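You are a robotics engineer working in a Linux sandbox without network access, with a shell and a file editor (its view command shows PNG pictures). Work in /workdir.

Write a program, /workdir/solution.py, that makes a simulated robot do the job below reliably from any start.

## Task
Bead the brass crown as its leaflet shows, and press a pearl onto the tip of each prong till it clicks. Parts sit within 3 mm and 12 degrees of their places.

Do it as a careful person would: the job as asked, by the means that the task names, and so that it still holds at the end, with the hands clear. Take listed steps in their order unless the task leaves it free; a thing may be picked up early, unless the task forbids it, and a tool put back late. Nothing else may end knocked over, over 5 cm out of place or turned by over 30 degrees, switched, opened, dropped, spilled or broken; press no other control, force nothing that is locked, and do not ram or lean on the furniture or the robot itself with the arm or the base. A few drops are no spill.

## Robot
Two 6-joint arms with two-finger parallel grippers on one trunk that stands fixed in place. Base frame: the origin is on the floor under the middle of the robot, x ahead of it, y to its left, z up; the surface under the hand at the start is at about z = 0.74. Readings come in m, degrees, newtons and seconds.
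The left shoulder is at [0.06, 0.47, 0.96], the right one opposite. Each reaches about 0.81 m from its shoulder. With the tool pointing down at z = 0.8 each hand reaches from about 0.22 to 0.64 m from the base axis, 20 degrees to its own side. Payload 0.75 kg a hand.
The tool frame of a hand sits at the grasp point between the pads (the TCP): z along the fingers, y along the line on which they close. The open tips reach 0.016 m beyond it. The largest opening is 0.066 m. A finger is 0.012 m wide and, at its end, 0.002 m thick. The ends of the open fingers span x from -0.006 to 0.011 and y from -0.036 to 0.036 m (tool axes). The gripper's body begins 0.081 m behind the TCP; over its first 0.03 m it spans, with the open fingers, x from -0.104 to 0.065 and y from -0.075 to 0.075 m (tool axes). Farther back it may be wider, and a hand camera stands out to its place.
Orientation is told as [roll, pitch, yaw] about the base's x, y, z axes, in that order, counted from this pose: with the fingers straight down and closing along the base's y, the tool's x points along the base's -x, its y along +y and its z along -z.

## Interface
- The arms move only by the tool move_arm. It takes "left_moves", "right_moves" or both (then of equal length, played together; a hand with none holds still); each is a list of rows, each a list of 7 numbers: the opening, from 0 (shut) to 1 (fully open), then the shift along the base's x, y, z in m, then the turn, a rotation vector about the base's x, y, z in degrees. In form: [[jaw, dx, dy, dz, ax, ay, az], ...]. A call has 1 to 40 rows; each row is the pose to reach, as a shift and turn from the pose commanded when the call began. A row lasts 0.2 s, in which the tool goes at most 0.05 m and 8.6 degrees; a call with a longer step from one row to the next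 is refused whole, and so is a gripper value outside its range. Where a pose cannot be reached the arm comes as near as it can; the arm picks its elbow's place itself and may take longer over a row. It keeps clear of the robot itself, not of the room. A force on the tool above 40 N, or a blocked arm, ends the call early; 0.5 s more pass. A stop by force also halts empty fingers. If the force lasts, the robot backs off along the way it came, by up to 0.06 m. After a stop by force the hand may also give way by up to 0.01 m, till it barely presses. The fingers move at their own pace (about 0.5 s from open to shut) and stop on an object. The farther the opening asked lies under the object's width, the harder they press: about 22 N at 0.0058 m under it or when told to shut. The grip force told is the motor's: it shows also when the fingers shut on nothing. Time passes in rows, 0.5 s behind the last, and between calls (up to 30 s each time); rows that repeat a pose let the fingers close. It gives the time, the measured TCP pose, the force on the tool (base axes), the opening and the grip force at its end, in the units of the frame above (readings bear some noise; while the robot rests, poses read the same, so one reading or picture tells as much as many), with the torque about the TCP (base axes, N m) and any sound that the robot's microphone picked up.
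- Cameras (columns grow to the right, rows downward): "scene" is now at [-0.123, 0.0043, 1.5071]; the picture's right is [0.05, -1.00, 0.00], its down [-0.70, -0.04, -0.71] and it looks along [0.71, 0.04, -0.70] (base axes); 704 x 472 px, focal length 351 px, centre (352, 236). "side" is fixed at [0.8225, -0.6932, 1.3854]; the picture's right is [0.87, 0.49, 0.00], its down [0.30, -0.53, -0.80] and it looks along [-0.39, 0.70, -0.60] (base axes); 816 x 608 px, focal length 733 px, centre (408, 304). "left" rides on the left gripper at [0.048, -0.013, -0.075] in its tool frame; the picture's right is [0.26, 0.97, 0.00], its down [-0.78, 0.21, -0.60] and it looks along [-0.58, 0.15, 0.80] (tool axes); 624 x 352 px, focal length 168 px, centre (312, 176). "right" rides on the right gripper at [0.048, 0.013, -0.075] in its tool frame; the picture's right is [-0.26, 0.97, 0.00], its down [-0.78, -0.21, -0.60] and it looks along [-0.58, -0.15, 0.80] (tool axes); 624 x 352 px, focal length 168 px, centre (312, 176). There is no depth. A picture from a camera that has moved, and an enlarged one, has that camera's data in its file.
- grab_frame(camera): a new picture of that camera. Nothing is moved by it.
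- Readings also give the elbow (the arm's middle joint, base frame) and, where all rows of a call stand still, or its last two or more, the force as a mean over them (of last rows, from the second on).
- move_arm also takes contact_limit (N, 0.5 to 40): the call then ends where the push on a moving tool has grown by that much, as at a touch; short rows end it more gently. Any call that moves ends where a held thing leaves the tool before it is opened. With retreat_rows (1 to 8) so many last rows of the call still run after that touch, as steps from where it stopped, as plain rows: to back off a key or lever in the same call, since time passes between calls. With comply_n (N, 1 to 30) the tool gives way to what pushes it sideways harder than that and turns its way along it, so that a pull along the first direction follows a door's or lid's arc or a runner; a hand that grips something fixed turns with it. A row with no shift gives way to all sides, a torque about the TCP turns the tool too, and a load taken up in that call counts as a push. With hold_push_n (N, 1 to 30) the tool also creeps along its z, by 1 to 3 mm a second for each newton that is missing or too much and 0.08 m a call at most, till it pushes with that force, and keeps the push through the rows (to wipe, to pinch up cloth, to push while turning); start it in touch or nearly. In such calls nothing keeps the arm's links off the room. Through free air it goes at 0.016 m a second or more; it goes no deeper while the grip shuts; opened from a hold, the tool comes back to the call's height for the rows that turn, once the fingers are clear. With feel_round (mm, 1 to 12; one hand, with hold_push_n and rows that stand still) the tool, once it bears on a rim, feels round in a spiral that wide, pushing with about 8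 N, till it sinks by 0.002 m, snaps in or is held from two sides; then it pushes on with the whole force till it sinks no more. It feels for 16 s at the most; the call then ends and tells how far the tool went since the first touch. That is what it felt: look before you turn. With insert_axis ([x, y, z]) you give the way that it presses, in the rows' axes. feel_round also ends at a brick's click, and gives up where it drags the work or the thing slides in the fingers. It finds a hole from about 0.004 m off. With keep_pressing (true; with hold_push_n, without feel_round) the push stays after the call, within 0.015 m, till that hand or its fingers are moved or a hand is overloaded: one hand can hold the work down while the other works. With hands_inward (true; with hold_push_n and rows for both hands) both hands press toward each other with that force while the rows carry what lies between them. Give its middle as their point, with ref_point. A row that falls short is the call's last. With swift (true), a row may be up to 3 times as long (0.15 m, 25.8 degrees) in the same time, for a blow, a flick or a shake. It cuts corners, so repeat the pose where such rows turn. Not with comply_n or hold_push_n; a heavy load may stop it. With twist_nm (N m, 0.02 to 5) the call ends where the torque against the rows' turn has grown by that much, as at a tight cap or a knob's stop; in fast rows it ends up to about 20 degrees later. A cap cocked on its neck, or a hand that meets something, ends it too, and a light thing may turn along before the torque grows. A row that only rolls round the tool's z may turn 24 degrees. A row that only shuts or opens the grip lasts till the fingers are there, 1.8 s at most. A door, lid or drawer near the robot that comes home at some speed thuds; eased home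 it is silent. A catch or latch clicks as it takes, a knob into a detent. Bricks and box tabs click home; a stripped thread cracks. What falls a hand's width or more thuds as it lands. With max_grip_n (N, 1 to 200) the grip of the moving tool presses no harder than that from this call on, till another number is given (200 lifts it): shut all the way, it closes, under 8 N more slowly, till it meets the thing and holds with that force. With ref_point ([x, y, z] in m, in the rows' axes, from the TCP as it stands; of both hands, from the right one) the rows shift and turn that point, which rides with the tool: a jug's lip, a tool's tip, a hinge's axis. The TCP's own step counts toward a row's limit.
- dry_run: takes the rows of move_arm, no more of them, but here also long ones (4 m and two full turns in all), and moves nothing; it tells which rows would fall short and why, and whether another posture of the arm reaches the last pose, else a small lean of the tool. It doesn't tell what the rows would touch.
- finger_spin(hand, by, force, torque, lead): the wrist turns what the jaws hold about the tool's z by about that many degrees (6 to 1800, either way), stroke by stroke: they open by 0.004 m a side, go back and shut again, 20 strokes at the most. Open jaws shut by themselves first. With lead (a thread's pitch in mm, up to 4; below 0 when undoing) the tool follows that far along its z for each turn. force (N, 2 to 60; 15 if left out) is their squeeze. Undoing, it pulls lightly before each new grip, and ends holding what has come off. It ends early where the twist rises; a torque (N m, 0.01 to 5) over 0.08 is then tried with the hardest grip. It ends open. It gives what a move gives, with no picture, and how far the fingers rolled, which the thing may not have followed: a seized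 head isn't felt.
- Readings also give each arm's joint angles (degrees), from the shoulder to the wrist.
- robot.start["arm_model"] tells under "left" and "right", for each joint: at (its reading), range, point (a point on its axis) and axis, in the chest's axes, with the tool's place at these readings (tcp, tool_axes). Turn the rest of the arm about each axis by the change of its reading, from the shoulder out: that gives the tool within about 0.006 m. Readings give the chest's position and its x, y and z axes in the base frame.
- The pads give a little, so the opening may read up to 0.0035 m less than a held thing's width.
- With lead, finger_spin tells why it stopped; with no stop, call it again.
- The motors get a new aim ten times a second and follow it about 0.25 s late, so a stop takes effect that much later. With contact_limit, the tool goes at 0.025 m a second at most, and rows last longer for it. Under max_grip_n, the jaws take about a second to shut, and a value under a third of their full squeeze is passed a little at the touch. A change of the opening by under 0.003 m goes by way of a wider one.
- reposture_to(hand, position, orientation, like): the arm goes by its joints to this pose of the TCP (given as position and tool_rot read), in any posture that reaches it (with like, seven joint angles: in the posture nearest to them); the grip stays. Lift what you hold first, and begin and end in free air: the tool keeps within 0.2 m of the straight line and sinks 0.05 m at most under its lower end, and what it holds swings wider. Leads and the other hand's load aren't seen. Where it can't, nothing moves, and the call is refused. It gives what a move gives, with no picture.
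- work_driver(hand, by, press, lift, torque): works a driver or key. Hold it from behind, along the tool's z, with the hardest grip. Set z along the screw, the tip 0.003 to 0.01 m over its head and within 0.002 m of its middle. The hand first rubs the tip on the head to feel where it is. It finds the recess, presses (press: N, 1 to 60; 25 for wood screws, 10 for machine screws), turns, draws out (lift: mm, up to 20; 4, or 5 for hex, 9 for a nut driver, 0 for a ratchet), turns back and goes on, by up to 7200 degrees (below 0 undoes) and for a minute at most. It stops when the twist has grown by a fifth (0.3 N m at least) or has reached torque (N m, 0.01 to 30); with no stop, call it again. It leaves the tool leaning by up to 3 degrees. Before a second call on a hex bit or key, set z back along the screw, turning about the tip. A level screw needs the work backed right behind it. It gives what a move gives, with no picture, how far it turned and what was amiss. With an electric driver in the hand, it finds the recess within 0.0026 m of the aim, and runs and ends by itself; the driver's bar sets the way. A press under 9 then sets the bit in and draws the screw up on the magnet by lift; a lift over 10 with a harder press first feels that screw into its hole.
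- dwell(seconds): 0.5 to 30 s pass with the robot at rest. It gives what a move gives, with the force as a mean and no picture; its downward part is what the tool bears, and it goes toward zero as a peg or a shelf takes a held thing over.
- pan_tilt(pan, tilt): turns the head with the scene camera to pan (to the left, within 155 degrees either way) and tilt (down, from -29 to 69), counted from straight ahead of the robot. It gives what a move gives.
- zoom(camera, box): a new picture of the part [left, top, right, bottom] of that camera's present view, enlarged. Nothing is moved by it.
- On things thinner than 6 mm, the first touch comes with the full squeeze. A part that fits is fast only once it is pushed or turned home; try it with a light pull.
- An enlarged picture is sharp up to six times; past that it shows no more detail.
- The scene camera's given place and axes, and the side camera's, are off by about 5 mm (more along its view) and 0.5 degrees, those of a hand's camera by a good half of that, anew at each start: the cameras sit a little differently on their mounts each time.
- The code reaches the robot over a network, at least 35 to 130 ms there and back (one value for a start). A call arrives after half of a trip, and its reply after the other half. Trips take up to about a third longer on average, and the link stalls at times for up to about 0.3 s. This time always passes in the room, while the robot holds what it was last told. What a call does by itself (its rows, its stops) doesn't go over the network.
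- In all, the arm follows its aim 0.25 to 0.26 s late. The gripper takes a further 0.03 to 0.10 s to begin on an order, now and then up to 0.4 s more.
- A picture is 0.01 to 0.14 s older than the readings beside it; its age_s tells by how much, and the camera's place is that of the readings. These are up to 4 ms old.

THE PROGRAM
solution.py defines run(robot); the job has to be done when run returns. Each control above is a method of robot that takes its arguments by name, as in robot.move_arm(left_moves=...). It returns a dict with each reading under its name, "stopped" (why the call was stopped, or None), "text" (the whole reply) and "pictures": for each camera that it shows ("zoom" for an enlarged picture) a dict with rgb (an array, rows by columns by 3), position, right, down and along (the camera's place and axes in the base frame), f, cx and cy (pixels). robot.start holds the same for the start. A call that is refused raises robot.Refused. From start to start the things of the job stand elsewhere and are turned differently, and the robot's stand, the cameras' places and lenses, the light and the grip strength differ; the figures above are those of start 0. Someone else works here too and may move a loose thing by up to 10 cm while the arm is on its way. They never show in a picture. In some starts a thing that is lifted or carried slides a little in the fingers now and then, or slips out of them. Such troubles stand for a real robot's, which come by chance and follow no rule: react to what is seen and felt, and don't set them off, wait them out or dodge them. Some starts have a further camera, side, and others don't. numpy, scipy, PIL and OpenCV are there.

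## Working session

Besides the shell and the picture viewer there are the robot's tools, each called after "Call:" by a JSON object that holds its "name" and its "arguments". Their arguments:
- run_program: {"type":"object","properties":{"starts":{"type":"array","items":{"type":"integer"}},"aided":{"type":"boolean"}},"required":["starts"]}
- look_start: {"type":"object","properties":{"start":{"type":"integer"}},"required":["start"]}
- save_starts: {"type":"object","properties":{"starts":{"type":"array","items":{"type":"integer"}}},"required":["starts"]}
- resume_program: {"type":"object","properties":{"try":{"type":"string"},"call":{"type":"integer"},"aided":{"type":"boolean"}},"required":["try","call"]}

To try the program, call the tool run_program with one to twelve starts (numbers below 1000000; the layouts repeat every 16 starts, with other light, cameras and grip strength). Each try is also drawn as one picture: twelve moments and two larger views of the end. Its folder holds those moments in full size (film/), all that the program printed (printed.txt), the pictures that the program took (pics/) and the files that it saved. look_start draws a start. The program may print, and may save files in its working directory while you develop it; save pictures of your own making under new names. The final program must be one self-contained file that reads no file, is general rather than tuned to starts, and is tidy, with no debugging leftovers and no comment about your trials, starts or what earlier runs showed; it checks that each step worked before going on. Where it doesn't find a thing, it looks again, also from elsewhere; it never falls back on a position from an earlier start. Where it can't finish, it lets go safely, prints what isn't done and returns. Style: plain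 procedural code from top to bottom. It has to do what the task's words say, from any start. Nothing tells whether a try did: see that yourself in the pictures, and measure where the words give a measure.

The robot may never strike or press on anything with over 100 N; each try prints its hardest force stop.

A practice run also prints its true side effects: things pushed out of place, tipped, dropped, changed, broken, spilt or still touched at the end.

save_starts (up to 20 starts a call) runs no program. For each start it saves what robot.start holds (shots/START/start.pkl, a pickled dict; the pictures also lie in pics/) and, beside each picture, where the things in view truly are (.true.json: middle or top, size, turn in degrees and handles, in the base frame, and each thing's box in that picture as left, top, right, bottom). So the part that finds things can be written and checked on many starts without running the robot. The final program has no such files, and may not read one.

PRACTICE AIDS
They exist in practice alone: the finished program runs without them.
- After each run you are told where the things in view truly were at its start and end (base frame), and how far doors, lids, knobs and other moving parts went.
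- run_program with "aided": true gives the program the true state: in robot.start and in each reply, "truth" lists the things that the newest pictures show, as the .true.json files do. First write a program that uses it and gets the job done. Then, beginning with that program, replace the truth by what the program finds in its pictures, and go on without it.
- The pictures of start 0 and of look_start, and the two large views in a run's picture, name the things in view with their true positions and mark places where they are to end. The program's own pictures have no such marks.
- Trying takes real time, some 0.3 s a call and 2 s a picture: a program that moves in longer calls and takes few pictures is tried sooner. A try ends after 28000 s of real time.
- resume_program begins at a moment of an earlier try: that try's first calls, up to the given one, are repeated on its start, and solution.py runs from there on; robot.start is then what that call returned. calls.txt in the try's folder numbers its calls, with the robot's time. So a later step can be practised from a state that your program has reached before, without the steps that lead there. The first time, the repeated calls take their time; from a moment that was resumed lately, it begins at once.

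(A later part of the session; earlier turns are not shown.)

```bash
cd /workdir; cat src/p0_head.py src/p1_arm.py
```

```text
"""Thread the crown's beads onto its prongs and press a pearl onto each tip.

Lengths are in metres and joint angles in degrees. A hand's "toe" is the point midway between
the lowest corners of its two fingertips.
"""
import itertools

import cv2
import numpy as np
from scipy.spatial.transform import Rotation

UP = np.array([0.0, 0.0, 1.0])
TABLE = 0.74

# The leaflet's steps: what goes onto which prong, counted from the robot's left
STEPS = (
    dict(enumerate(("blue", "green", "red", "green", "red", "green", "blue"))),
    {3: "red"},
    {3: "yellow"},
    dict.fromkeys(range(7), "pearl"),
)

# The arms and grippers
SIDES = {"left": 1, "right": -1}
TOOL_DOWN = np.diag([-1.0, 1.0, -1.0])
WRIST_TO_TOOL = np.array([[0.0, 0.0, 1.0], [0.0, 1.0, 0.0], [-1.0, 0.0, 0.0]])
JOINT_AXES = (2, 1, 1, 0, 1, 0)
LINKS = np.array([[0, 0, 0], [0.05955, 0, 0.3], [0.3, 0, 0], [0, 0, 0], [0, 0, 0], [0.19974, 0, 0]])
JOINT_LOW = np.array([-170, -100, 6, -170, -100, -170])
JOINT_HIGH = np.array([170, 67, 174, 170, 120, 170])
STOP_SCATTER = np.array([0.08, 0.08, 0.15, 0.2, 0.13])
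LEAST_STEP = np.array([0.2, 0.2, 0.4, 0.25, 0.15])
FULL_GAP = 0.066
TOE = np.array([0.0071, 0.0, 0.0159])
FINGER = np.array([[-0.2, 1.5, 0.4], [0, 0, 0], [-9.8, 0, 0], [8.2, 18.4, -39.6], [-28.5, 5.3, -40],
                   [12, 5.3, -40]]) / 1000
FINGER_EDGES = (((0, 0.012, 0.014), (0, 0.0053, 0.008)), ((0, 0.0082, 0.01), (0.0016, 0.0184, 0.028)),
                ((-0.0098, -0.0285, -0.035), (0.0015, 0.0065, 0.01)))
BODY_EDGES = ((0.02, 0.075, -0.091), (0.02, 0.075, -0.12), (-0.04, 0.075, -0.091), (0.04, 0.03, -0.087),
              (0.058, 0.03, -0.087), (0.058, 0.03, -0.115), (-0.111, 0.03, -0.09))
CROWN_TILTS = (34, 38, 42, 46)
TABLE_TILTS = (10, 16, 22, 28, 34, 40, 46)
PRYING_TILT = 16

# The crown, in its own axes: x away from the tall prong, z up from the tops of the cups
CUP_HEIGHT = 0.042
RING = 0.076
PRONG_ANGLES = np.radians(180 + 27 * np.arange(-3, 4))
CUPS = RING * np.c_[np.cos(PRONG_ANGLES), np.sin(PRONG_ANGLES), np.zeros(7)]
PRONG_LENGTHS = np.array([23, 23, 27, 53, 27, 23, 23]) / 1000
LAST_SLIDE = 0.005
STAND_RADIUS, STAND_HEIGHT = 0.097, 0.024

# The trays, in their own axes, and the millimetre grid on which the table is mapped
TRAY_HALF = np.array([0.08, 0.1, 0])
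TRAY_FLOOR, TRAY_RIM = 0.006, 0.012
TRAY_PINS = {
    "left": [(x, y, 0) for x in (-0.045, 0, 0.045) for y in (-0.0675, -0.0225, 0.0225, 0.0675)],
    "right": [(0.025 if k % 2 == 0 else -0.025, 0.0225 * k, 0) for k in range(-3, 4)],
}
GRID_X, GRID_Y = np.arange(0.4, 0.8, 0.001), np.arange(-0.6, 0.6, 0.001)

# The parts: their radius at heights above their underside, in millimetres
ROUND_BEAD = ([0, 0.3, 0.9, 1.85, 3.1, 4.6, 6.15, 7.7, 9.25, 10.8, 12.3, 13.55, 14.5, 15.1, 15.4],
              [2.8, 4.06, 5.56, 6.57, 7.19, 7.61, 7.83, 7.88, 7.83, 7.61, 7.19, 6.57, 5.56, 4.06, 2.8])
BIG_BEAD = ([0, 0.39, 1.17, 2.33, 3.9, 5.88, 7.8, 9.73, 11.66, 13.58, 15.56, 17.13, 18.29, 19.07, 19.46],
            [3.79, 5.04, 6.59, 7.77, 8.57, 9.09, 9.33, 9.38, 9.33, 9.09, 8.57, 7.77, 6.59, 5.04, 3.79])
PROFILES = {
    "blue": ROUND_BEAD,
    "green": ROUND_BEAD,
    "purple": ROUND_BEAD,
    "red": BIG_BEAD,
    "orange": BIG_BEAD,
    "yellow": ([0, 0.22, 0.67, 1.35, 2.25, 3.37, 4.5, 5.6, 6.7, 7.83, 8.95, 9.85, 10.53, 10.98, 11.2],
               [4.3, 5.1, 6.12, 7.0, 7.68, 8.16, 8.38, 8.42, 8.38, 8.16, 7.68, 7.0, 6.12, 5.1, 4.3]),
    "pearl": ([0, 0.92, 2.05, 3.35, 4.78, 6.27, 7.76, 9.2, 10.55, 11.72, 12.68, 13.39, 13.83, 13.98],
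              [3.98, 5.14, 6.12, 6.86, 7.31, 7.49, 7.37, 6.96, 6.29, 5.34, 4.21, 2.9, 1.48, 0]),
}

# ---------------------------------------------------------------- geometry

def unit(v):
    return v / np.linalg.norm(v, axis=-1, keepdims=True)


def turn(axis, angle):
    """Rotation by an angle in radians about coordinate axis 0, 1 or 2."""
    i, j = (axis + 1) % 3, (axis + 2) % 3
    matrix = np.eye(3)
    matrix[i, i] = matrix[j, j] = np.cos(angle)
    matrix[j, i] = np.sin(angle)
    matrix[i, j] = -matrix[j, i]
    return matrix


def spin(vector):
    return Rotation.from_rotvec(vector).as_matrix()


def spin_between(start, end):
    return Rotation.from_matrix(end @ start.T).as_rotvec()


def leaning(heading, tilt):
    """Axes of a hand that points down, leaning by tilt toward a compass heading."""
    return turn(2, np.radians(heading)) @ turn(1, -np.radians(tilt)) @ TOOL_DOWN


def shoulder(arm):
    return np.array([0.06, 0.47 * arm["side"], 0.96])


def bearing(arm, point):
    offset = point - shoulder(arm)
    return np.degrees(np.arctan2(offset[1], offset[0]))


def chain(arm, joints):
    """TCP position, tool axes and Jacobian (per degree) in a posture."""
    signs = np.where(np.array(JOINT_AXES) == 1, 1, -arm["side"])
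    angles = np.radians(signs * joints - [0, 0, 90, 0, 0, 0])
    point, axes, pivots, hinges = shoulder(arm), np.eye(3), [], []
    for axis, sign, angle, link in zip(JOINT_AXES, signs, angles, LINKS):
        pivots.append(point)
        hinges.append(sign * axes[:, axis])
        axes = axes @ turn(axis, angle)
        point = point + axes @ link
    jacobian = np.hstack([np.cross(hinges, point - np.array(pivots)), hinges]).T
    return point, axes @ WRIST_TO_TOOL, np.radians(jacobian)


def hand_pose(arm, joints):
    """Where the toe is, and the hand's axes, after calibration."""
    point, axes, _ = chain(arm, joints)
    return point + axes @ arm["toe"], axes @ arm["twist"]


def posture(arm, toe, axes):
    """Joint angles that give the hand this pose, or None where it is out of reach."""
    tool = axes @ arm["twist"].T
    wrist = toe - tool @ (arm["toe"] + LINKS[5, 0] * UP) - shoulder(arm)
    out, span = np.hypot(*wrist[:2]), np.linalg.norm(wrist)
    upper, fore = np.linalg.norm(LINKS[1]), LINKS[2, 0]
    if not 0.15 < span < upper + fore - 0.008:
        return None
    rise = np.arctan2(wrist[2], out) + np.arccos((upper**2 + span**2 - fore**2) / (2 * upper * span))
    lift = np.arctan2(LINKS[1, 2], LINKS[1, 0]) - rise
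    droop = -np.arctan2(wrist[2] - upper * np.sin(rise), out - upper * np.cos(rise))
    swing = np.arctan2(wrist[1], wrist[0])
    rest = (turn(2, swing) @ turn(1, droop)).T @ tool @ WRIST_TO_TOOL.T
    roll = (np.arctan2(rest[1, 0], -rest[2, 0]) + np.pi / 2) % np.pi - np.pi / 2
    rest = turn(0, -roll) @ rest
    pitch = np.arctan2(-rest[2, 0], rest[0, 0])
    twirl = np.arctan2(-rest[1, 2], rest[1, 1])
    side = arm["side"]
    joints = np.degrees([-side * swing, lift, droop - lift + np.pi / 2, -side * roll, pitch, -side * twirl])
    return joints if np.all((joints > JOINT_LOW) & (joints < JOINT_HIGH)) else None


def posture_near(arm, joints, toe, axes):
    """The posture next to the given one that brings the toe to a point, about in these axes."""
    weights = np.array([1000, 1000, 1000, 60, 60, 60])
    start = joints
    for _ in range(8):
        now, now_axes = hand_pose(arm, joints)
        error = np.r_[toe - now, spin_between(now_axes, axes)] * weights
        rows = np.vstack([chain(arm, joints)[2] * weights[:, None], 0.06 * np.eye(6)])
        joints = joints + np.linalg.lstsq(rows, np.r_[error, 0.06 * (start - joints)], rcond=None)[0]
    return joints


def toe_of(arm):
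    return hand_pose(arm, arm["now"])[0]


def shifted(arm, joints, shift):
    toe, axes = hand_pose(arm, joints)
    return posture_near(arm, joints, toe + shift, axes)


# ---------------------------------------------------------------- moving the soft arms

def read_pose(reply, name):
    axes = Rotation.from_euler("xyz", reply[name + "_tool_rot"], degrees=True).as_matrix()
    return np.array(reply[name + "_position"]), axes @ TOOL_DOWN


def take_readings(cell, reply):
    """Store a reply's readings; the coarse joint angles are sharpened by the finer pose."""
    weights = np.r_[[12000] * 3, [1150] * 3]
    for name, arm in cell["arms"].items():
        if name + "_position" not in reply:
            continue
        joints = np.delete(reply[name + "_joint angles"], 2)
        point, axes = read_pose(reply, name)
        now, now_axes, jacobian = chain(arm, joints)
        error = np.r_[point - now, spin_between(now_axes, axes)] * weights
        rows = np.vstack([jacobian * weights[:, None], 33 * np.eye(6)])
        arm["now"] = joints + np.linalg.lstsq(rows, np.r_[error, np.zeros(6)], rcond=None)[0]
        arm["gap"] = reply[name + "_finger_gap"]
    cell["heard"] += " " + str(reply.get("heard") or "")
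    cell["reply"] = reply  #dbg


def lead(arm, joints, way):
    """How far a command must lie off a posture to bear the weight and beat friction one way."""
    point, _, jacobian = chain(arm, joints)
    far = (np.hypot(*(point - shoulder(arm))[:2]) - 0.35) / 0.33
    sag = -np.degrees(jacobian[2]) * [0, 0, 1.17, 1.5, 1.5, 0] + [0, 0.5 + 0.85 * far, 0, 0, 0, 0]
    band = np.array([0.17, 0.5 + 0.5 * far, 0.4, 0.3, 0.2, 0.25])
    return band * way - sag


def anchor(cell, arm, joints):
    """Go to a posture by the joints, so that the arm's command is known exactly again."""
    aim = joints + lead(arm, joints, 0)
    point, axes, _ = chain(arm, aim)
    angles = Rotation.from_matrix(axes @ TOOL_DOWN).as_euler("xyz", degrees=True)
    take_readings(cell, cell["robot"].reposture_to(
        hand=arm["name"], position=point.tolist(), orientation=angles.tolist(),
        like=np.insert(aim, 2, 0).tolist()))
    arm["aim"] = aim


def rows_between(arm, start, end, pace, turning):
    """How many rows lie between two postures, at so many metres and radians to a row."""
    (a, a_axes, _), (b, b_axes, _) = chain(arm, start), chain(arm, end)
    return max(np.linalg.norm(b - a) / pace, np.linalg.norm(spin_between(a_axes, b_axes)) / turning)


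def play(cell, arm, aims, jaw=None, **options):
    """Send joint commands as rows. Tells whether all of them were played."""
    arm["jaw"] = arm["jaw"] if jaw is None else jaw
    aims = [aim for a, b in zip([arm["aim"]] + aims, aims)
            for aim in np.linspace(a, b, int(rows_between(arm, a, b, 0.04, 0.12)) + 2)[1:]]
    for first in range(0, len(aims), 40):
        start, start_axes, _ = chain(arm, arm["aim"])
        rows = []
        for aim in aims[first:first + 40]:
            point, axes, _ = chain(arm, aim)
            rows.append(np.r_[arm["jaw"], point - start, np.degrees(spin_between(start_axes, axes))].tolist())
        before = arm["now"], arm["aim"]  #dbg
        reply = cell["robot"].move_arm(**{arm["name"] + "_moves": rows}, **options)
        take_readings(cell, reply)
        arm["aim"] = aim
        note("play", hand=arm["name"], before=before, aims=aims[first:first + 40], now=arm["now"])  #dbg
        if reply["stopped"] or "out of reach" in reply["text"]:
            say("stopped:", reply["stopped"], reply["text"][:300])  #dbg
            anchor(cell, arm, arm["now"])
            return False
    if abs(arm["now"][3] - arm["aim"][3]) > 2.5 + 25 / max(abs(arm["now"][4]), 2):
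        say("wrist drift", arm["now"], arm["aim"])  #dbg
        anchor(cell, arm, arm["now"])
    return True


def stretch(arm, start, end, pace):
    """Postures along a smooth joint move, about one pace of the hand apart."""
    length = max(rows_between(arm, start, end, pace, 0.08), np.abs(end - start).max() / 9, abs(end[0] - start[0]) / 2.4)
    steps = np.linspace(0, 1, int(1.15 * length) + 3)
    steps = np.sin(np.pi / 2 * steps)**2
    path = start + np.outer(steps, end - start)
    # The forearm and the hand don't turn against each other while the wrist is straight.
    bent = np.minimum(np.abs(path[1:, 4]), np.abs(path[:-1, 4])).clip(0.01, 8)**2
    bent = np.r_[0, np.cumsum(bent * np.diff(steps))]
    late = (bent / bent[-1] - steps) * (end[3] - start[3])
    return path + np.outer(late, [0, 0, 0, 1, 0, -1])


def move(cell, arm, goals, jaw=None, pace=0.025):
    """Lead the measured joints through these postures."""
    aims, start = [], arm["now"]
    for goal in goals:
        way = np.sign(goal - start) * (np.abs(goal - start) > 0.02)
        aims += [joints + lead(arm, joints, way) for joints in stretch(arm, start, goal, pace)]
        start = goal
    return play(cell, arm, aims, jaw)


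def glide(cell, arm, shift, pace):
    """Shift the hand along a straight line, one pace to a row."""
    count = int(np.linalg.norm(shift) / pace) + 1
    path = [shifted(arm, arm["now"], shift * min(k / count, 1)) for k in range(count + 2)]
    way = np.sign(path[-1] - path[0]) * (np.abs(path[-1] - path[0]) > 0.02)
    return play(cell, arm, [joints + lead(arm, joints, way) for joints in path])


def set_jaw(cell, arm, jaw, rows=3):
    """Open or shut the fingers while every joint rests in the middle of its friction."""
    return play(cell, arm, [arm["now"] + lead(arm, arm["now"], 0)] * rows, jaw)


def nudge(arm, error, measure):
    """The joint step that best removes an error of the toe, given how joints stick and scatter."""
    jacobian = chain(arm, arm["now"])[2][:, :5]
    effect = np.vstack([measure @ jacobian[:3], 14 * jacobian[3:]])
    wanted = np.r_[measure @ error, np.zeros(3)]
    best, best_cost = np.zeros(5), wanted @ wanted
    for used in itertools.product((False, True), repeat=5):
        used = np.array(used)
        if not used.any():
            continue
        step = np.zeros(5)
        step[used] = np.linalg.lstsq(effect[:, used], wanted, rcond=None)[0]
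        real = np.sign(step) * np.maximum(np.abs(step), LEAST_STEP)
        cost = np.sum((effect @ real - wanted)**2) + np.sum((effect * STOP_SCATTER * used)**2)
        if cost < best_cost:
            best, best_cost = step, cost
    if not best.any():
        best = np.linalg.lstsq(effect, wanted, rcond=None)[0]
    return np.r_[best, 0]


def settle(cell, arm, toe, directions, slack, tries=8):
    """Nudge the toe to a point till it is within the slack along each of three directions."""
    measure = directions / np.array(slack)[:, None]
    for attempt in range(tries + 1):
        error = toe - hand_pose(arm, arm["now"])[0]
        note("settle", hand=arm["name"], attempt=attempt, error=directions @ error, slack=slack)  #dbg
        if np.abs(measure @ error).max() <= 1:
            return True
        if attempt == tries or not move(cell, arm, [arm["now"] + nudge(arm, error, measure)]):
            return False


def hand_directions(arm):
    """Rows: level and ahead of the hand, level and along its closing line, and up."""
    across = unit(hand_pose(arm, arm["now"])[1][:, 1] * [1, 1, 0])
    return np.array([np.cross(across, UP), across, UP])
```

```bash
cd /workdir; cat src/p6_job.py
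```

```text
# ---------------------------------------------------------------- picking up and setting down

def locate(view, kind, foot, reach):
    """The foot of an upright part near this place in a hand's picture, or None."""
    pose, _ = slide(view, part_outline, kind, (np.eye(3), foot), reach)
    pose, share = fit_part(view, kind, pose)
    inner = project(view, pose[1] + 0.6 * part_body(kind) + 0.2 * part_height(kind) * UP)
    likeness = sample(view["maps"]["white" if kind == "pearl" else kind], inner[None]).mean()
    note("locate", kind=kind, guess=foot, foot=pose[1], share=share, likeness=likeness)  #dbg
    return pose[1] if share > 0.25 and likeness > 0.4 else None


def expected_error(cell, arm, place):
    """How far from the head's map this hand will find a place, going by the places it has seen."""
    places, errors = np.array([(cell["stand"], np.zeros(3))] + arm["errors"]).transpose(1, 0, 2)
    weights = 1 / (np.sum((places - place)**2, axis=1) + 0.05**2)**2
    return weights @ errors / weights.sum()


def holding(arm, kind):
    return arm["jaw"] == 0 and abs(arm["gap"] - 2 * part_radius(kind) + 0.001) < 0.004


def reach_for(cell, part, grip):
    """Lead the open fingers around a part by sight. Gives its foot as the hand sees it, or None."""
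    arm, kind = grip["arm"], part["kind"]
    offset = grip_offset(kind, grip["heading"], grip["tilt"])
    foot = part["foot"] + expected_error(cell, arm, part["foot"])
    travel(cell, arm, shifted(arm, grip["joints"], foot - part["foot"] + 0.033 * UP), grip["jaw"])
    for reach in (0.022, 0.008, 0.008, 0.008, 0.008):
        view = snap(cell, arm["name"], foot + UP * part_height(kind) / 2, reach + part_radius(kind) + 0.004)
        hide_hand(view, arm)
        foot = locate(view, kind, foot, reach)
        if foot is None:
            return None
        error = foot + offset - toe_of(arm)
        say("see", kind, hand_directions(arm) @ error)  #dbg
        if error[2] > -0.008:
            settle(cell, arm, foot + offset, hand_directions(arm), (0.001, 0.0005, 0.0009), tries=4)
            left = hand_directions(arm) @ (foot + offset - toe_of(arm))
            say("before grip", left)  #dbg
            return foot if np.all(np.abs(left) < (0.0022, 0.0012, 0.0025)) else None
        if np.linalg.norm(error[:2]) > 0.003:
            move(cell, arm, [shifted(arm, arm["now"], error + 0.024 * UP)], pace=0.012)
        else:
            glide(cell, arm, error + 0.002 * UP, 0.005)
    return None


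def pick_up(cell, part, grip):
    """Take a part. Gives where its foot lies from the toe, in the hand's axes, or None."""
    arm = grip["arm"]
    foot = reach_for(cell, part, grip)
    if foot is not None:
        arm["errors"].append((part["foot"], foot - part["foot"]))
        set_jaw(cell, arm, 0, rows=4)
        toe, axes = hand_pose(arm, arm["now"])
        say("gap", arm["gap"])  #dbg
        if holding(arm, part["kind"]) and glide(cell, arm, 0.016 * UP, 0.005):
            cell["parts"] = [other for other in cell["parts"] if other is not part]
            snap(cell, arm["name"], toe_of(arm) + 0.006 * UP, 0.016); note("closeup", held=axes.T @ (foot - toe))  #dbg
            return axes.T @ (foot - toe) * [1, 0, 1]
        set_jaw(cell, arm, grip["jaw"])
    cell["failed"].append((part["foot"], arm["name"], grip["heading"]))
    return None


def let_go(cell, arm, jaw):
    """Open the fingers a little and draw them back the way they point."""
    set_jaw(cell, arm, jaw, rows=4)
    move(cell, arm, [shifted(arm, arm["now"], 0.01 * UP - 0.02 * hand_pose(arm, arm["now"])[1][:, 2])], pace=0.008)


def set_down(cell, part, grip):
    """Lower the held part till the table stops it, and let it go there."""
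    arm = grip["arm"]
    travel(cell, arm, shifted(arm, grip["joints"], expected_error(cell, arm, grip["foot"]) + 0.012 * UP))
    for _ in range(8):
        height = toe_of(arm)[2]
        if not holding(arm, part["kind"]):
            return False
        glide(cell, arm, -0.006 * UP, 0.002)
        say("lowered", toe_of(arm)[2] - height)  #dbg
        if height - toe_of(arm)[2] < 0.002:
            break
    let_go(cell, arm, grip["jaw"])
    cell["parts"].insert(0, dict(part, foot=grip["foot"], relayed=part.get("relayed", 0) + 1))
    return True


def put_aside(cell, part, grip):
    """Set the held part down on the nearest free spot that the hand reaches at its tilt."""
    walls = obstacles(cell)
    grips = [best_grip(grip["arm"], part["kind"], spot, grip["tilt"], walls, (0.005,))
             for spot in free_spots(walls, grip["foot"])[:20]]
    set_down(cell, part, cheapest(grips))


# ---------------------------------------------------------------- threading

def hide_threaded(cell, view, crown):
    for kind, foot in threaded(cell, crown):
        hide(view, 1.1 * part_body(kind) + foot)


def sight_prong(cell, arm, load):
    """From one picture, update where the part lies in the hand and where the crown stands."""
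    if not holding(arm, load["kind"]):
        return False
    kind, crown = load["kind"], load["crown"]
    toe, axes = hand_pose(arm, arm["now"])
    cups = crown[1] + CUPS[np.abs(np.arange(7) - np.clip(load["prong"], 2, 4)) <= 2] @ crown[0].T
    lens = camera(cell, arm["name"])
    cups = cups[(cups - lens["eye"]) @ lens["axes"][:, 2] > 0.06]
    view = snap(cell, arm["name"], np.vstack([cups - 0.01 * UP, toe]), 0.018)
    (_, foot), share = fit_part(view, kind, (np.eye(3), toe + axes @ load["held"]), (3, 1, 0.3), sizes=(0,))
    note("track", foot=foot, share=share, shift=axes.T @ (foot - toe) - load["held"])  #dbg
    hide_hand(view, arm)
    hide(view, part_body(kind) + foot)
    hide_threaded(cell, view, crown)
    crown = find_crown(view, crown, 0.012)
    if share < 0.28 or crown is None:
        say("NO SIGHT", share, crown is None)  #dbg
        return False
    load.update(held=axes.T @ (foot - toe), crown=crown)
    return True


def from_tip(arm, load):
    """How far the held part's foot is ahead of its prong's tip, beside it and above it."""
    toe, axes = hand_pose(arm, arm["now"])
    return hand_directions(arm) @ (toe + axes @ load["held"] - prong_tip(load["crown"], load["prong"]))


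def line_up(cell, arm, load, ahead):
    """Bring the held part over its prong's tip by sight, so far ahead of it."""
    for _ in range(6):
        if not sight_prong(cell, arm, load):
            return False
        say("over", from_tip(arm, load), "held", load["held"])  #dbg
        error, directions = np.array([ahead, 0, 0.003]) - from_tip(arm, load), hand_directions(arm)
        settled = settle(cell, arm, toe_of(arm) + error @ directions, directions, (0.0005, 0.0005, 0.0012))
        if settled and np.linalg.norm(error) < 0.0025:
            say("aligned", from_tip(arm, load))  #dbg
            return True
    return False


def clicked(cell):
    return "snap" in cell["heard"] or "click" in cell["heard"]


def lower_onto_tip(cell, arm, load):
    """Lower the held part gently. Tells whether the prong's tip is then inside it."""
    for depth in (0.004 if load["kind"] == "pearl" else 0.005, 0.006):
        glide(cell, arm, -UP * (from_tip(arm, load)[2] + depth), 0.002)
        if clicked(cell):
            say("clicked on the way")  #dbg
            return True
        if not sight_prong(cell, arm, load):
            return False
        offset = from_tip(arm, load)
        say("lowered", offset, "held", load["held"])  #dbg
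        if offset[2] > -0.0018 or np.linalg.norm(offset[:2]) > 0.003:
            return False
        if offset[2] < -0.0034:
            return True
    return False


def start_on_prong(cell, arm, load):
    """Get the prong's tip into the held part. After a miss, aim a little nearer or farther."""
    for ahead in (0, -0.001, 0.001, -0.002, 0.002):
        if not line_up(cell, arm, load, ahead):
            break
        if lower_onto_tip(cell, arm, load):
            return True
        glide(cell, arm, UP * (0.006 - from_tip(arm, load)[2]), 0.003)
    glide(cell, arm, 0.012 * UP, 0.003)
    return False


def press_home(cell, arm, load):
    """Lean on the held pearl a little more each time, till it clicks or is seen to sit at its full depth."""
    step = np.array([0, 0.2, 0, 0, 0, 0])
    for _ in range(5):
        if not clicked(cell):
            play(cell, arm, [arm["aim"] + step * k for k in (1, 2, 2)])
            say("pressed", cell["heard"].strip(), cell["reply"][arm["name"] + "_force"])  #dbg
    if clicked(cell):
        return True
    seen = sight_prong(cell, arm, load)
    say("NO CLICK", seen, from_tip(arm, load), load["held"])  #dbg
    return clicked(cell) or seen and from_tip(arm, load)[2] < -0.0066


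def thread(cell, kind, grip, held, prong):
    """Put the held part onto a prong: a bead down to its seat, a pearl till it clicks."""
    arm, tip = grip["arm"], prong_tip(cell["crown"], prong)
    load = dict(kind=kind, held=held, prong=prong, crown=cell["crown"])
    travel(cell, arm, shifted(arm, grip["joints"], tip + 0.012 * UP - grip["foot"]))
    cell["heard"] = ""
    if not start_on_prong(cell, arm, load):
        return False
    if kind != "pearl":
        glide(cell, arm, UP * min(grip["foot"][2] - tip[2] - from_tip(arm, load)[2], -0.003), 0.003)
    elif not press_home(cell, arm, load):
        cell["unclicked"].append(prong)
    let_go(cell, arm, grip["jaw"])
    cell["stacks"][prong].append(kind)
    return True


# ---------------------------------------------------------------- the job

def get_ready(cell):
    """Calibrate the cameras and the hands against the crown. Each gets several views to do it from."""
    for arm in cell["arms"].values():
        found = any(calibrate_fingers(cell, arm, tilt) for tilt in (15, 25, 5, 35))
        move(cell, arm, [rest_posture(arm)])
        if not found:
            return False
    if not any(calibrate_head(cell, tilt) for tilt in (48, 42, 54)):
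        return False
    survey(cell)
    return all(any(calibrate_hand(cell, cell["arms"][name], tilt) for tilt in (38, 46, 32))
               for name in ("right", "left"))


def inspect_crown(cell):
    """Find the crown anew from the head. Gives the prongs whose top part isn't seen on them."""
    for arm in cell["arms"].values():
        rest(cell, arm)
    for reach in (0.012, 0.12):
        view = snap(cell, "scene", cell["crown"][1], 0.08 + reach)
        hide_threaded(cell, view, cell["crown"])
        seen = find_crown(view, cell["crown"], reach)
        if seen is not None:
            break
    else:
        return [prong for prong, stack in enumerate(cell["stacks"]) if stack]
    cell["crown"] = turn(2, np.arctan2(seen[0][1, 0], seen[0][0, 0])), onto_level(
        view, project(view, seen[1]), TABLE + CUP_HEIGHT)
    bare = []
    for prong, stack in enumerate(cell["stacks"]):
        for kind in stack[-1:]:
            spots = seat(seen, prong, stack[:-1]) + 0.4 * part_body(kind) + 0.3 * part_height(kind) * UP
            likeness = sample(view["maps"]["white" if kind == "pearl" else kind], project(view, spots)[None]).mean()
            note("inspect", prong=prong, kind=kind, likeness=likeness)  #dbg
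            if likeness < 0.3:
                say("NOT SEEN", prong, kind, likeness)  #dbg
                bare.append(prong)
    return bare


def take_stock(cell):
    """Look over the crown and the table. A part that lies about instead of on its prong is wanted again."""
    bare = inspect_crown(cell)
    survey(cell)
    cell["unseen"] = []
    for prong in bare:
        kind = cell["stacks"][prong][-1]
        if sum(part["kind"] == kind for part in cell["parts"]) > lacking(cell, kind):
            cell["stacks"][prong].pop()
        else:
            cell["unseen"].append(prong)


def carry_out(cell, plan):
    """One part from where it lies to a prong or a free spot. Tells whether all went well."""
    part, arm = plan["part"], plan["take"]["arm"]
    say("PLAN", arm["name"], part["kind"], part["foot"], plan.get("prong", plan["leave"]["foot"]), "tilt", plan["take"]["tilt"], "room", plan["take"]["room"], plan["leave"]["room"])  #dbg
    note("plan", plan={k: ({a: b for a, b in v.items() if a != "arm"} if isinstance(v, dict) else v) for k, v in plan.items()}, hand=arm["name"])  #dbg
    held = pick_up(cell, part, plan["take"])
    if held is None:
        return False
    if "prong" not in plan:
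        return set_down(cell, part, plan["leave"])
    if thread(cell, part["kind"], plan["leave"], held, plan["prong"]):
        return True
    if holding(arm, part["kind"]):
        put_aside(cell, part, plan["leave"])
    return False


def open_places(cell, number):
    """What the leaflet's step with this number still wants, by prong."""
    return {prong: kind for prong, kind in STEPS[number].items()
            if len(cell["stacks"][prong]) < sum(prong in step for step in STEPS[:number + 1])}


def follow_leaflet(cell):
    """Work through the steps in their order, taking stock after each step and after each setback."""
    setbacks = 0
    while setbacks <= 12:
        number = next((number for number in range(len(STEPS)) if open_places(cell, number)), None)
        if number is None:
            return
        plan = plan_next(cell, open_places(cell, number))
        went_well = plan["cost"] < np.inf and carry_out(cell, plan)
        setbacks += not went_well
        if not went_well: say("SETBACK", setbacks, plan["cost"])  #dbg
        if not went_well or not open_places(cell, number):
            take_stock(cell)


def run(robot):
    cell = dict(robot=robot, arms={name: new_arm(robot.start, name) for name in SIDES},
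                stacks=[[] for _ in CUPS], busy=None, heard="", failed=[], unseen=[], unclicked=[])
    take_readings(cell, robot.start)
    if get_ready(cell):
        follow_leaflet(cell)
    for arm in cell["arms"].values():
        rest(cell, arm)
    undone = [f"no {kind} on prong {prong + 1}" for number in range(len(STEPS))
              for prong, kind in open_places(cell, number).items()]
    undone += [f"the top part isn't seen on prong {prong + 1}" for prong in cell["unseen"]]
    undone += [f"the pearl on prong {prong + 1} hasn't clicked" for prong in cell["unclicked"]]
    print("Not done: " + "; ".join(undone) if undone else "The crown is beaded and every pearl is pressed home.")
```

```bash
cd /workdir; cat src/p2_vision.py src/p3_setup.py
```

```text
# ---------------------------------------------------------------- pictures

def picture_axes(picture):
    u, _, v = np.linalg.svd(np.array([picture["right"], picture["down"], picture["along"]]).T)
    return u @ v


def camera(cell, name):
    """The calibrated pose and the lens of a camera as it stands now."""
    if name == "scene":
        return dict(cell["head"])
    arm = cell["arms"][name]
    point, axes, _ = chain(arm, arm["now"])
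    return dict(arm["optics"], eye=point + axes @ arm["eye"], axes=axes @ arm["lens"])


def project(view, points):
    local = (points - view["eye"]) @ view["axes"]
    return view["f"] * local[..., :2] / np.maximum(local[..., 2:], 1e-3) + view["centre"]


def pixels_per_mm(view, points):
    return view["f"] / np.maximum((points - view["eye"]) @ view["axes"][:, 2], 1e-3) / 1000


def onto_level(view, pixels, height):
    """Where the rays through these pixels meet a level plane."""
    flat = (pixels - view["centre"]) / view["f"]
    rays = np.concatenate([flat, np.ones_like(flat[..., :1])], axis=-1) @ view["axes"].T
    return view["eye"] + rays * (height - view["eye"][2]) / np.minimum(rays[..., 2:], -1e-3)


def snap(cell, name, points, margin):
    """An enlarged picture that shows these points with a margin around them."""
    whole = camera(cell, name)
    points = np.reshape(points, (-1, 3))
    pixels, pad = project(whole, points), 1000 * margin * pixels_per_mm(whole, points)[:, None]
    low, high, size = (pixels - pad).min(0), (pixels + pad).max(0), 2 * whole["centre"]
    span = size * np.clip(((high - low) / size).max(), 1 / 6, 1)
    low = np.clip((low + high - span) / 2, 0, size - span)
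    reply = cell["robot"].zoom(camera=name, box=np.r_[low, low + span].tolist())
    take_readings(cell, reply)
    picture = reply["pictures"]["zoom"]
    view = dict(camera(cell, name), rgb=picture["rgb"], f=picture["f"],
                centre=np.array([picture["cx"], picture["cy"]]))
    note("snap", name=name, view=dict(view, rgb=None), truth=reply.get("truth"), arm=dict(cell["arms"].get(name, {})), n=cell["robot"].n)  #dbg
    return prepared(view)


def ramp(values, low, high):
    return np.clip((values - low) / (high - low), 0, 1)


def prepared(view):
    """Add a smoothed picture, and maps of how much each pixel looks like each colour."""
    smooth = cv2.GaussianBlur(view["rgb"].astype(np.float32), (0, 0), 0.7)
    hue, sat, val = cv2.split(cv2.cvtColor(smooth / 255, cv2.COLOR_RGB2HSV))

    def tint(middle, half, soft):
        return ramp(-np.abs((hue - middle + 180) % 360 - 180), -half - soft, -half)

    view["smooth"] = smooth
    view["hidden"] = np.zeros(hue.shape, np.float32)
    view["maps"] = {
        "brass": np.maximum(tint(49, 13, 6) * ramp(sat + 0.25 * ramp(val, 0.9, 1), 0.27, 0.42),
                            tint(55, 15, 10) * ramp(val, 0.96, 0.99)),
        "red": tint(354, 14, 10) * ramp(sat, 0.2, 0.55),
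        "green": tint(142, 26, 14) * ramp(sat, 0.2, 0.5),
        "blue": tint(222, 15, 12) * ramp(sat, 0.25, 0.62),
        "yellow": tint(52, 10, 8) * ramp(sat, 0.2, 0.55),
        "orange": tint(23, 8, 6) * ramp(sat, 0.55, 0.7),
        "purple": tint(277, 22, 8) * ramp(sat, 0.25, 0.4),
        "teal": tint(185, 14, 6) * ramp(sat, 0.36, 0.5),
        "wood": tint(29, 11, 6) * ramp(sat, 0.2, 0.32),
        "white": ramp(-sat, -0.36, -0.2) * ramp(val, 0.3, 0.45),
        "finger": ramp(-val, -0.55, -0.4) * ramp(-sat, -0.4, -0.25),
        "pearl": (smooth * np.float32([1, 1.05, 1.2])).min(2) / 25,
    }
    return view


def sample(image, pixels):
    pixels = (pixels - 0.5).astype(np.float32)
    return cv2.remap(image, pixels[..., 0], pixels[..., 1], cv2.INTER_LINEAR, borderMode=cv2.BORDER_REPLICATE)


def in_sight(view, pixels):
    height, width = view["hidden"].shape
    inside = np.all((pixels > 3) & (pixels < [width - 3, height - 3]), axis=-1)
    return inside & (sample(view["hidden"], pixels[None])[0] < 0.1)


def hide(view, body):
    """Mark the pixels of a convex body, so that no other outline is sought there."""
    hull = cv2.convexHull(project(view, body).clip(-5000, 5000).astype(np.int32))
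    cv2.fillConvexPoly(view["hidden"], hull, 1.0)
    cv2.polylines(view["hidden"], [hull], True, 1.0, 7)


# ---------------------------------------------------------------- models and their outlines

def silhouette(view, body, pose, count):
    """Points along the outline of a convex body, and their outward normals in the picture."""
    pixels = project(view, body @ pose[0].T + pose[1])
    ring = cv2.convexHull(pixels.astype(np.float32), returnPoints=False)[:, 0]
    ring = np.r_[ring, ring[0]]
    sides = np.diff(pixels[ring], axis=0)
    run = np.r_[0, np.cumsum(np.linalg.norm(sides, axis=1))]
    marks = (np.arange(count) + 0.5) / count * run[-1]
    points = np.column_stack([np.interp(marks, run, body[ring, k]) for k in range(3)])
    return points, unit(sides[np.searchsorted(run, marks) - 1][:, ::-1] * [1, -1])


def part_body(kind):
    """Points on a part's surface, counted from the middle of its underside."""
    heights, radii = np.array(PROFILES[kind]) / 1000
    angles = np.radians(np.arange(0, 360, 10))
    return np.column_stack([np.outer(radii, np.cos(angles)).ravel(), np.outer(radii, np.sin(angles)).ravel(),
                            np.repeat(heights, len(angles))])


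def part_height(kind):
    return PROFILES[kind][0][-1] / 1000


def part_radius(kind):
    return max(PROFILES[kind][1]) / 1000


def part_outline(view, pose, kind):
    points, normals = silhouette(view, part_body(kind), pose, 72)
    return points, normals, np.full(len(points), kind)


def finger_bodies(gap):
    return [(FINGER + [0, gap / 2, 0]) * [1, side, 1] for side in (1, -1)]


def finger_outline(view, pose, gap):
    points, normals = map(np.vstack, zip(*[silhouette(view, body, pose, 220) for body in finger_bodies(gap)]))
    near = points[:, 2] > -0.016
    return points[near], normals[near], np.full(near.sum(), "finger")


def crown_outline(view, pose, _=None):
    """Points on the edges of the crown's gems, band, cups and prongs."""
    eye = (view["eye"] - pose[1]) @ pose[0]
    pieces = []

    def add(points, outward, across, colour):
        pieces.append((points, outward, np.cross(outward, across), np.full(len(points), colour)))

    circle = np.radians(np.arange(0, 360, 30))
    for gem in range(72):
        out = -np.array([np.cos(np.radians(5 * gem)), np.sin(np.radians(5 * gem)), 0])
        middle = 0.07586 * out - 0.01494 * UP
        sight = unit(eye - middle)
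        if sight @ out > 0.35:
            side = unit(np.cross(sight, UP))
            rim = np.outer(np.cos(circle), side) + np.outer(np.sin(circle), np.cross(sight, side))
            foot = 0.985 * unit(rim - np.outer(rim @ out, out)) + 0.172 * out
            edge = np.where((rim @ out > 0.172)[:, None], rim, foot)
            add(middle + 0.00215 * edge, rim, sight, ("red", "white", "green", "white")[gem % 4])
    angles = np.radians(np.arange(0, 360, 2.5))
    out = np.c_[np.cos(angles), np.sin(angles), 0 * angles]
    out = out[np.abs(angles[:, None] - PRONG_ANGLES).min(1) > 0.13]
    facing = (unit((eye - RING * out)[:, :2]) * out[:, :2]).sum(1)
    add(0.07536 * out[facing > 0.3] - 0.0029 * UP, -out[facing > 0.3], UP, "brass")
    add(0.07623 * out[facing < -0.15] - 0.0029 * UP, out[facing < -0.15], UP, "brass")
    for cup, length in zip(CUPS, PRONG_LENGTHS):
        sight = unit(eye - cup)
        side = unit(np.cross(sight, UP))
        shaft = cup + np.outer(np.arange(0.007, length - 0.002, 0.0017), UP)
        for sign in (1, -1):
            add(shaft + sign * 0.0012 * side, np.tile(sign * side, (len(shaft), 1)), sight, "brass")
        add(np.tile(cup + (length - 0.00015) * UP, (2, 1)), np.tile(UP, (2, 1)), sight, "brass")
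        arc = np.radians([-70, -55, -40, 40, 55, 70])
        rim = np.outer(np.cos(arc), np.cross(side, UP)) + np.outer(np.sin(arc), side)
        add(cup + 0.00575 * rim, rim, UP, "brass")
    points, outward, along, colours = map(np.concatenate, zip(*pieces))

    def in_picture(direction):
        return np.subtract(*project(view, np.array([points + 1e-4 * direction, points]) @ pose[0].T + pose[1]))

    normals = unit(in_picture(along)[:, ::-1] * [1, -1])
    return points, normals * np.sign((normals * in_picture(outward)).sum(1))[:, None], colours


# ---------------------------------------------------------------- fitting models to pictures

def slide(view, outline, detail, pose, reach):
    """Slide a model across the picture to where most of its edges show. Gives pose and share."""
    points, normals, colours = outline(view, pose, detail)
    points = points @ pose[0].T + pose[1]
    scale = np.median(pixels_per_mm(view, points))
    step = max(1, round(0.5 * scale))
    span = int(1000 * reach * scale / step)
    height, width = np.array(view["hidden"].shape) // step
    spots = (project(view, points) // step).astype(int) + span
    usable = np.all((spots >= 0) & (spots < [width + 2 * span, height + 2 * span]), axis=1)
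    sectors = np.round(np.arctan2(normals[:, 1], normals[:, 0]) / np.radians(45)) % 8
    grid = np.dstack(np.meshgrid(np.arange(width), np.arange(height))) + 0.5

    def small(image):
        return cv2.resize(image[:height * step, :width * step], (width, height), interpolation=cv2.INTER_AREA)

    scores = np.zeros((2 * span + 1, 2 * span + 1), np.float32)
    for colour, sector in sorted(set(zip(colours[usable], sectors[usable]))):
        likeness = small(view["maps"][colour])
        across = max(1.2, 0.8 * scale / step) * turn(2, np.radians(45 * sector))[:2, 0]
        falls = np.clip(sample(likeness, grid - across) - sample(likeness, grid + across), 0, 1)
        falls = cv2.GaussianBlur(falls * (1 - small(view["hidden"])), (0, 0), 0.8)
        falls = np.pad(falls, 2 * span)
        for column, row in spots[usable & (colours == colour) & (sectors == sector)]:
            scores += falls[row:row + 2 * span + 1, column:column + 2 * span + 1]
    off = np.linspace(-1, 1, 2 * span + 1)**2
    row, column = np.unravel_index((scores * (1 - 0.25 * (off + off[:, None]))).argmax(), scores.shape)
    shift = np.array([column - span, row - span, 0]) * step / scale / 1000
    return (pose[0], pose[1] + view["axes"] @ shift), scores[row, column] / len(points)


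def find_edges(view, pixels, normals, colours, reach, scale):
    """Seek each outline point's edge along its normal. Gives the edges and which were found."""
    offsets = np.arange(-max(2, round(reach * scale)), max(2, round(reach * scale)) + 0.01, 0.5)

    def along(image, shift, chosen=slice(None)):
        return sample(image, pixels[chosen, None] + normals[chosen, None] * (offsets[:, None] + shift))

    contrast = np.linalg.norm(along(view["smooth"], 0.5) - along(view["smooth"], -0.5), axis=2)
    fall = np.zeros_like(contrast)
    for colour in set(colours):
        likeness, chosen = view["maps"][colour], colours == colour
        for depth in (max(2, 0.3 * scale), max(3, 0.7 * scale)):
            fall[chosen] += (along(likeness, -depth, chosen) - along(likeness, depth, chosen)) / 2
    scores = contrast * ramp(fall, 0.15, 0.5) * np.exp(-0.5 * (offsets / (offsets[-1] + 1))**2)
    each = np.arange(len(pixels))
    window = np.clip(scores.argmax(1), 2, len(offsets) - 3)[:, None] + np.arange(-2, 3)
    peak = np.clip(window[each, contrast[each[:, None], window].argmax(1)], 1, len(offsets) - 2)
    before, top, after = (contrast[each, peak + k] for k in (-1, 0, 1))
    between = np.clip(0.5 * (before - after) / np.minimum(before - 2 * top + after, -1e-6), -1, 1)
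    edges = pixels + normals * (offsets[peak] + 0.5 * between)[:, None]
    return edges, (scores.max(1) > 3) & (top >= before) & (top >= after) & in_sight(view, edges)


def fit(view, outline, detail, pose, free_turn, reaches=(2.5, 1.8, 1.2, 0.8, 0.6)):
    """Draw a model onto the edges next to it, seeking them within so many millimetres.

    free_turn (degrees) is about how far it may turn. Gives the pose, the number of outline
    points that lie on an edge, and the number that are in sight.
    """
    first = pose
    for reach in reaches:
        points, normals, colours = outline(view, pose, detail)
        placed = points @ pose[0].T + pose[1]
        pixels, scale = project(view, placed), np.median(pixels_per_mm(view, placed))
        edges, found = find_edges(view, pixels, normals, colours, reach, scale)
        if found.sum() < 12:
            return pose, 0, len(points)
        middle = placed[found].mean(0)
        turned = spin_between(first[0], pose[0])

        def misfit(x):
            moved = (placed[found] - middle) @ spin(x[:3]).T + middle + x[3:]
            return np.r_[((project(view, moved) - edges[found]) * normals[found]).sum(1), 50 * x[3:]]

        x, noise = np.zeros(6), max(0.45, 0.2 * reach * scale)
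        slopes = np.column_stack([misfit(d) - misfit(x) for d in 1e-6 * np.eye(6)]) / 1e-6
        hold = np.eye(3, 6) / np.radians(free_turn)
        for _ in range(6):
            errors = misfit(x)
            weights = 1 / np.sqrt(1 + (errors / noise)**2)
            x = x - np.linalg.lstsq(np.vstack([slopes * weights[:, None], hold]),
                                    np.r_[errors * weights, hold[:, :3] @ (x[:3] + turned)], rcond=None)[0]
        pose = spin(x[:3]) @ pose[0], spin(x[:3]) @ (pose[1] - middle) + middle + x[3:]
    good = np.abs(misfit(x)[:-3]) < max(1.0, 0.15 * scale)
    view["fit"] = dict(pixels=pixels, edges=edges[found], good=good, errors=misfit(x)[:-3])  #dbg
    return pose, int(good.sum()), int(in_sight(view, pixels).sum())


def find_crown(view, pose, reach):
    """The crown's pose from a rough guess, trying other distances and turns, or None."""
    sight = unit(pose[1] - view["eye"])
    best, best_share = None, 0.45
    for depth, roll in itertools.product((0, -0.012, 0.012), (0, -2.5, 2.5)):
        guess = spin(np.radians(roll) * sight) @ pose[0], pose[1] + depth * sight
        guess, _ = slide(view, crown_outline, None, guess, reach)
        guess, good, seen = fit(view, crown_outline, None, guess, 3, (4, 3, 2.5, 1.8, 1.2, 0.8, 0.6))
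        if good > max(80, best_share * seen):
            best, best_share = guess, good / seen
        if best_share > 0.66:
            break
    note("crownfit", pose=best, share=best_share, seen=seen)  #dbg
    return best


def fit_part(view, kind, pose, reaches=(1.5, 0.6, 0.25), sizes=range(-8, 9)):
    """Shift and size a part's outline till it runs along an edge all round, however faint.

    Gives the pose and the share of the visible outline that lies on an edge.
    """
    body, shades = part_body(kind), np.log(view["smooth"] + 30)
    for reach in reaches:
        points, normals = silhouette(view, body, pose, 120)
        points = points @ pose[0].T + pose[1]
        pixels, scale = project(view, points), pixels_per_mm(view, points).mean()
        step = max(reach * scale / 8, 0.1)
        offsets = step * np.arange(-40, 41)
        rays = pixels[:, None] + normals[:, None] * offsets[:, None]

        def change(width):
            return np.linalg.norm(sample(shades, rays + normals[:, None] * width / 2)
                                  - sample(shades, rays - normals[:, None] * width / 2), axis=2)

        slope = change(max(1.0, step))
        around = np.mean([np.roll(slope, round(k / step), 1) for k in (-2.5, -1.5, 1.5, 2.5)], axis=0)
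        scores = np.clip((slope - 0.6 * around) / (slope + 0.03), 0, 1) * ramp(slope, 0, 0.06)
        if kind != "pearl":
            scores *= 1 - 0.7 * sample(view["maps"][kind], rays + normals[:, None] * max(2.5, 0.3 * scale))
        seen = in_sight(view, pixels)
        if seen.sum() < 30:
            return pose, 0
        moves = np.array(list(itertools.product(range(-8, 9), range(-8, 9), sizes)))
        picks = np.rint(moves @ np.c_[normals, np.ones(120)][seen].T).astype(int) + 40
        totals = scores[np.flatnonzero(seen), picks].mean(1)
        weights = np.clip(totals - 0.97 * totals.max(), 0, None) + 1e-9 * (totals == totals.max())
        right, down, growth = step * weights @ moves / weights.sum()
        middle = points.mean(0)
        spot = project(view, middle) + [right, down]
        depth = (middle - view["eye"]) @ view["axes"][:, 2]
        depth /= 1 + growth / ((pixels - pixels.mean(0)) * normals).sum(1).mean()
        goal = view["eye"] + depth * view["axes"] @ np.r_[(spot - view["centre"]) / view["f"], 1]
        pose = pose[0], pose[1] + goal - middle
    view["scores"] = scores  #dbg
    return pose, totals.max()


# ---------------------------------------------------------------- getting ready

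def optics(picture):
    return dict(f=picture["f"], centre=np.array([picture["cx"], picture["cy"]]))


def new_arm(start, name):
    point, axes = read_pose(start, name)
    picture = start["pictures"][name]
    return dict(name=name, side=SIDES[name], jaw=1.0, errors=[], toe=TOE, twist=np.eye(3), optics=optics(picture),
                eye=axes.T @ (picture["position"] - point), lens=axes.T @ picture_axes(picture))


def rest_posture(arm):
    return posture(arm, np.array([0.3, 0.47 * arm["side"], 0.95]), leaning(0, 5))


def aim_head(cell, tilt):
    cell["robot"].pan_tilt(pan=0, tilt=tilt)
    picture = cell["robot"].grab_frame(camera="scene")["pictures"]["scene"]
    cell["head"] = dict(optics(picture), eye=np.array(picture["position"]), axes=picture_axes(picture))


def calibrate_fingers(cell, arm, tilt):
    """Find where the fingertips truly are in the hand's own picture."""
    anchor(cell, arm, posture(arm, np.array([0.33, 0.3 * arm["side"], 0.93]), leaning(-25 * arm["side"], tilt)))
    toe, axes = hand_pose(arm, arm["now"])
    view = snap(cell, arm["name"], [toe + side * 0.034 * axes[:, 1] for side in (1, -1)], 0.016)
    point, tool, _ = chain(arm, arm["now"])
    pose, _ = slide(view, finger_outline, arm["gap"], (tool @ arm["twist"], point + tool @ arm["toe"]), 0.012)
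    pose, good, seen = fit(view, finger_outline, arm["gap"], pose, 0.2, (4, 2.5, 1.5, 1, 0.6, 0.4))
    say("fingers", arm["name"], good, seen, tool.T @ (pose[1] - point) - TOE)  #dbg
    if good < max(50, 0.5 * seen):
        return False
    arm["toe"], arm["twist"] = tool.T @ (pose[1] - point), tool.T @ pose[0]
    return True


def hide_hand(view, arm):
    toe, axes = hand_pose(arm, arm["now"])
    for body in finger_bodies(arm["gap"]):
        hide(view, body @ axes.T + toe)


def calibrate_head(cell, tilt):
    """Find the crown, and correct the head camera so that it sees it level and at its height."""
    aim_head(cell, tilt)
    ahead = np.array([0.57, 0, TABLE + CUP_HEIGHT])
    seen = find_crown(snap(cell, "scene", ahead, 0.19), (np.eye(3), ahead), 0.15)
    if seen is not None:
        seen = find_crown(snap(cell, "scene", seen[1], 0.09), seen, 0.01)
    if seen is None:
        return False
    head = cell["head"]
    level = spin(0.6 * np.cross(seen[0][:, 2], UP))
    middle = head["eye"] + level @ (seen[1] - head["eye"])
    sight = unit(middle - head["eye"])
    shift = (sight + UP * sight[2]) * (ahead[2] - middle[2]) / (2 * sight[2])
    head.update(axes=level @ head["axes"], eye=head["eye"] + shift)
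    cell["crown"] = turn(2, np.arctan2(seen[0][1, 0], seen[0][0, 0])), middle + shift
    cell["stand"] = middle + shift
    return True


def calibrate_hand(cell, arm, tilt):
    """Look at the crown, and correct the hand so that it sees it where the head does."""
    axes, middle = cell["crown"]
    toe = middle - 0.09 * unit((middle - shoulder(arm)) * [1, 1, 0]) + 0.085 * UP
    travel(cell, arm, posture(arm, toe, leaning(bearing(arm, toe), tilt)))
    view = snap(cell, arm["name"], middle + CUPS @ axes.T, 0.04)
    hide_hand(view, arm)
    seen = find_crown(view, cell["crown"], 0.03)
    if seen is None:
        return False
    point, tool, _ = chain(arm, arm["now"])
    for place, turned in (("toe", "twist"), ("eye", "lens")):
        moved = middle + axes @ seen[0].T @ (point + tool @ arm[place] - seen[1])
        arm[place], arm[turned] = tool.T @ (moved - point), tool.T @ axes @ seen[0].T @ tool @ arm[turned]
    return True
```

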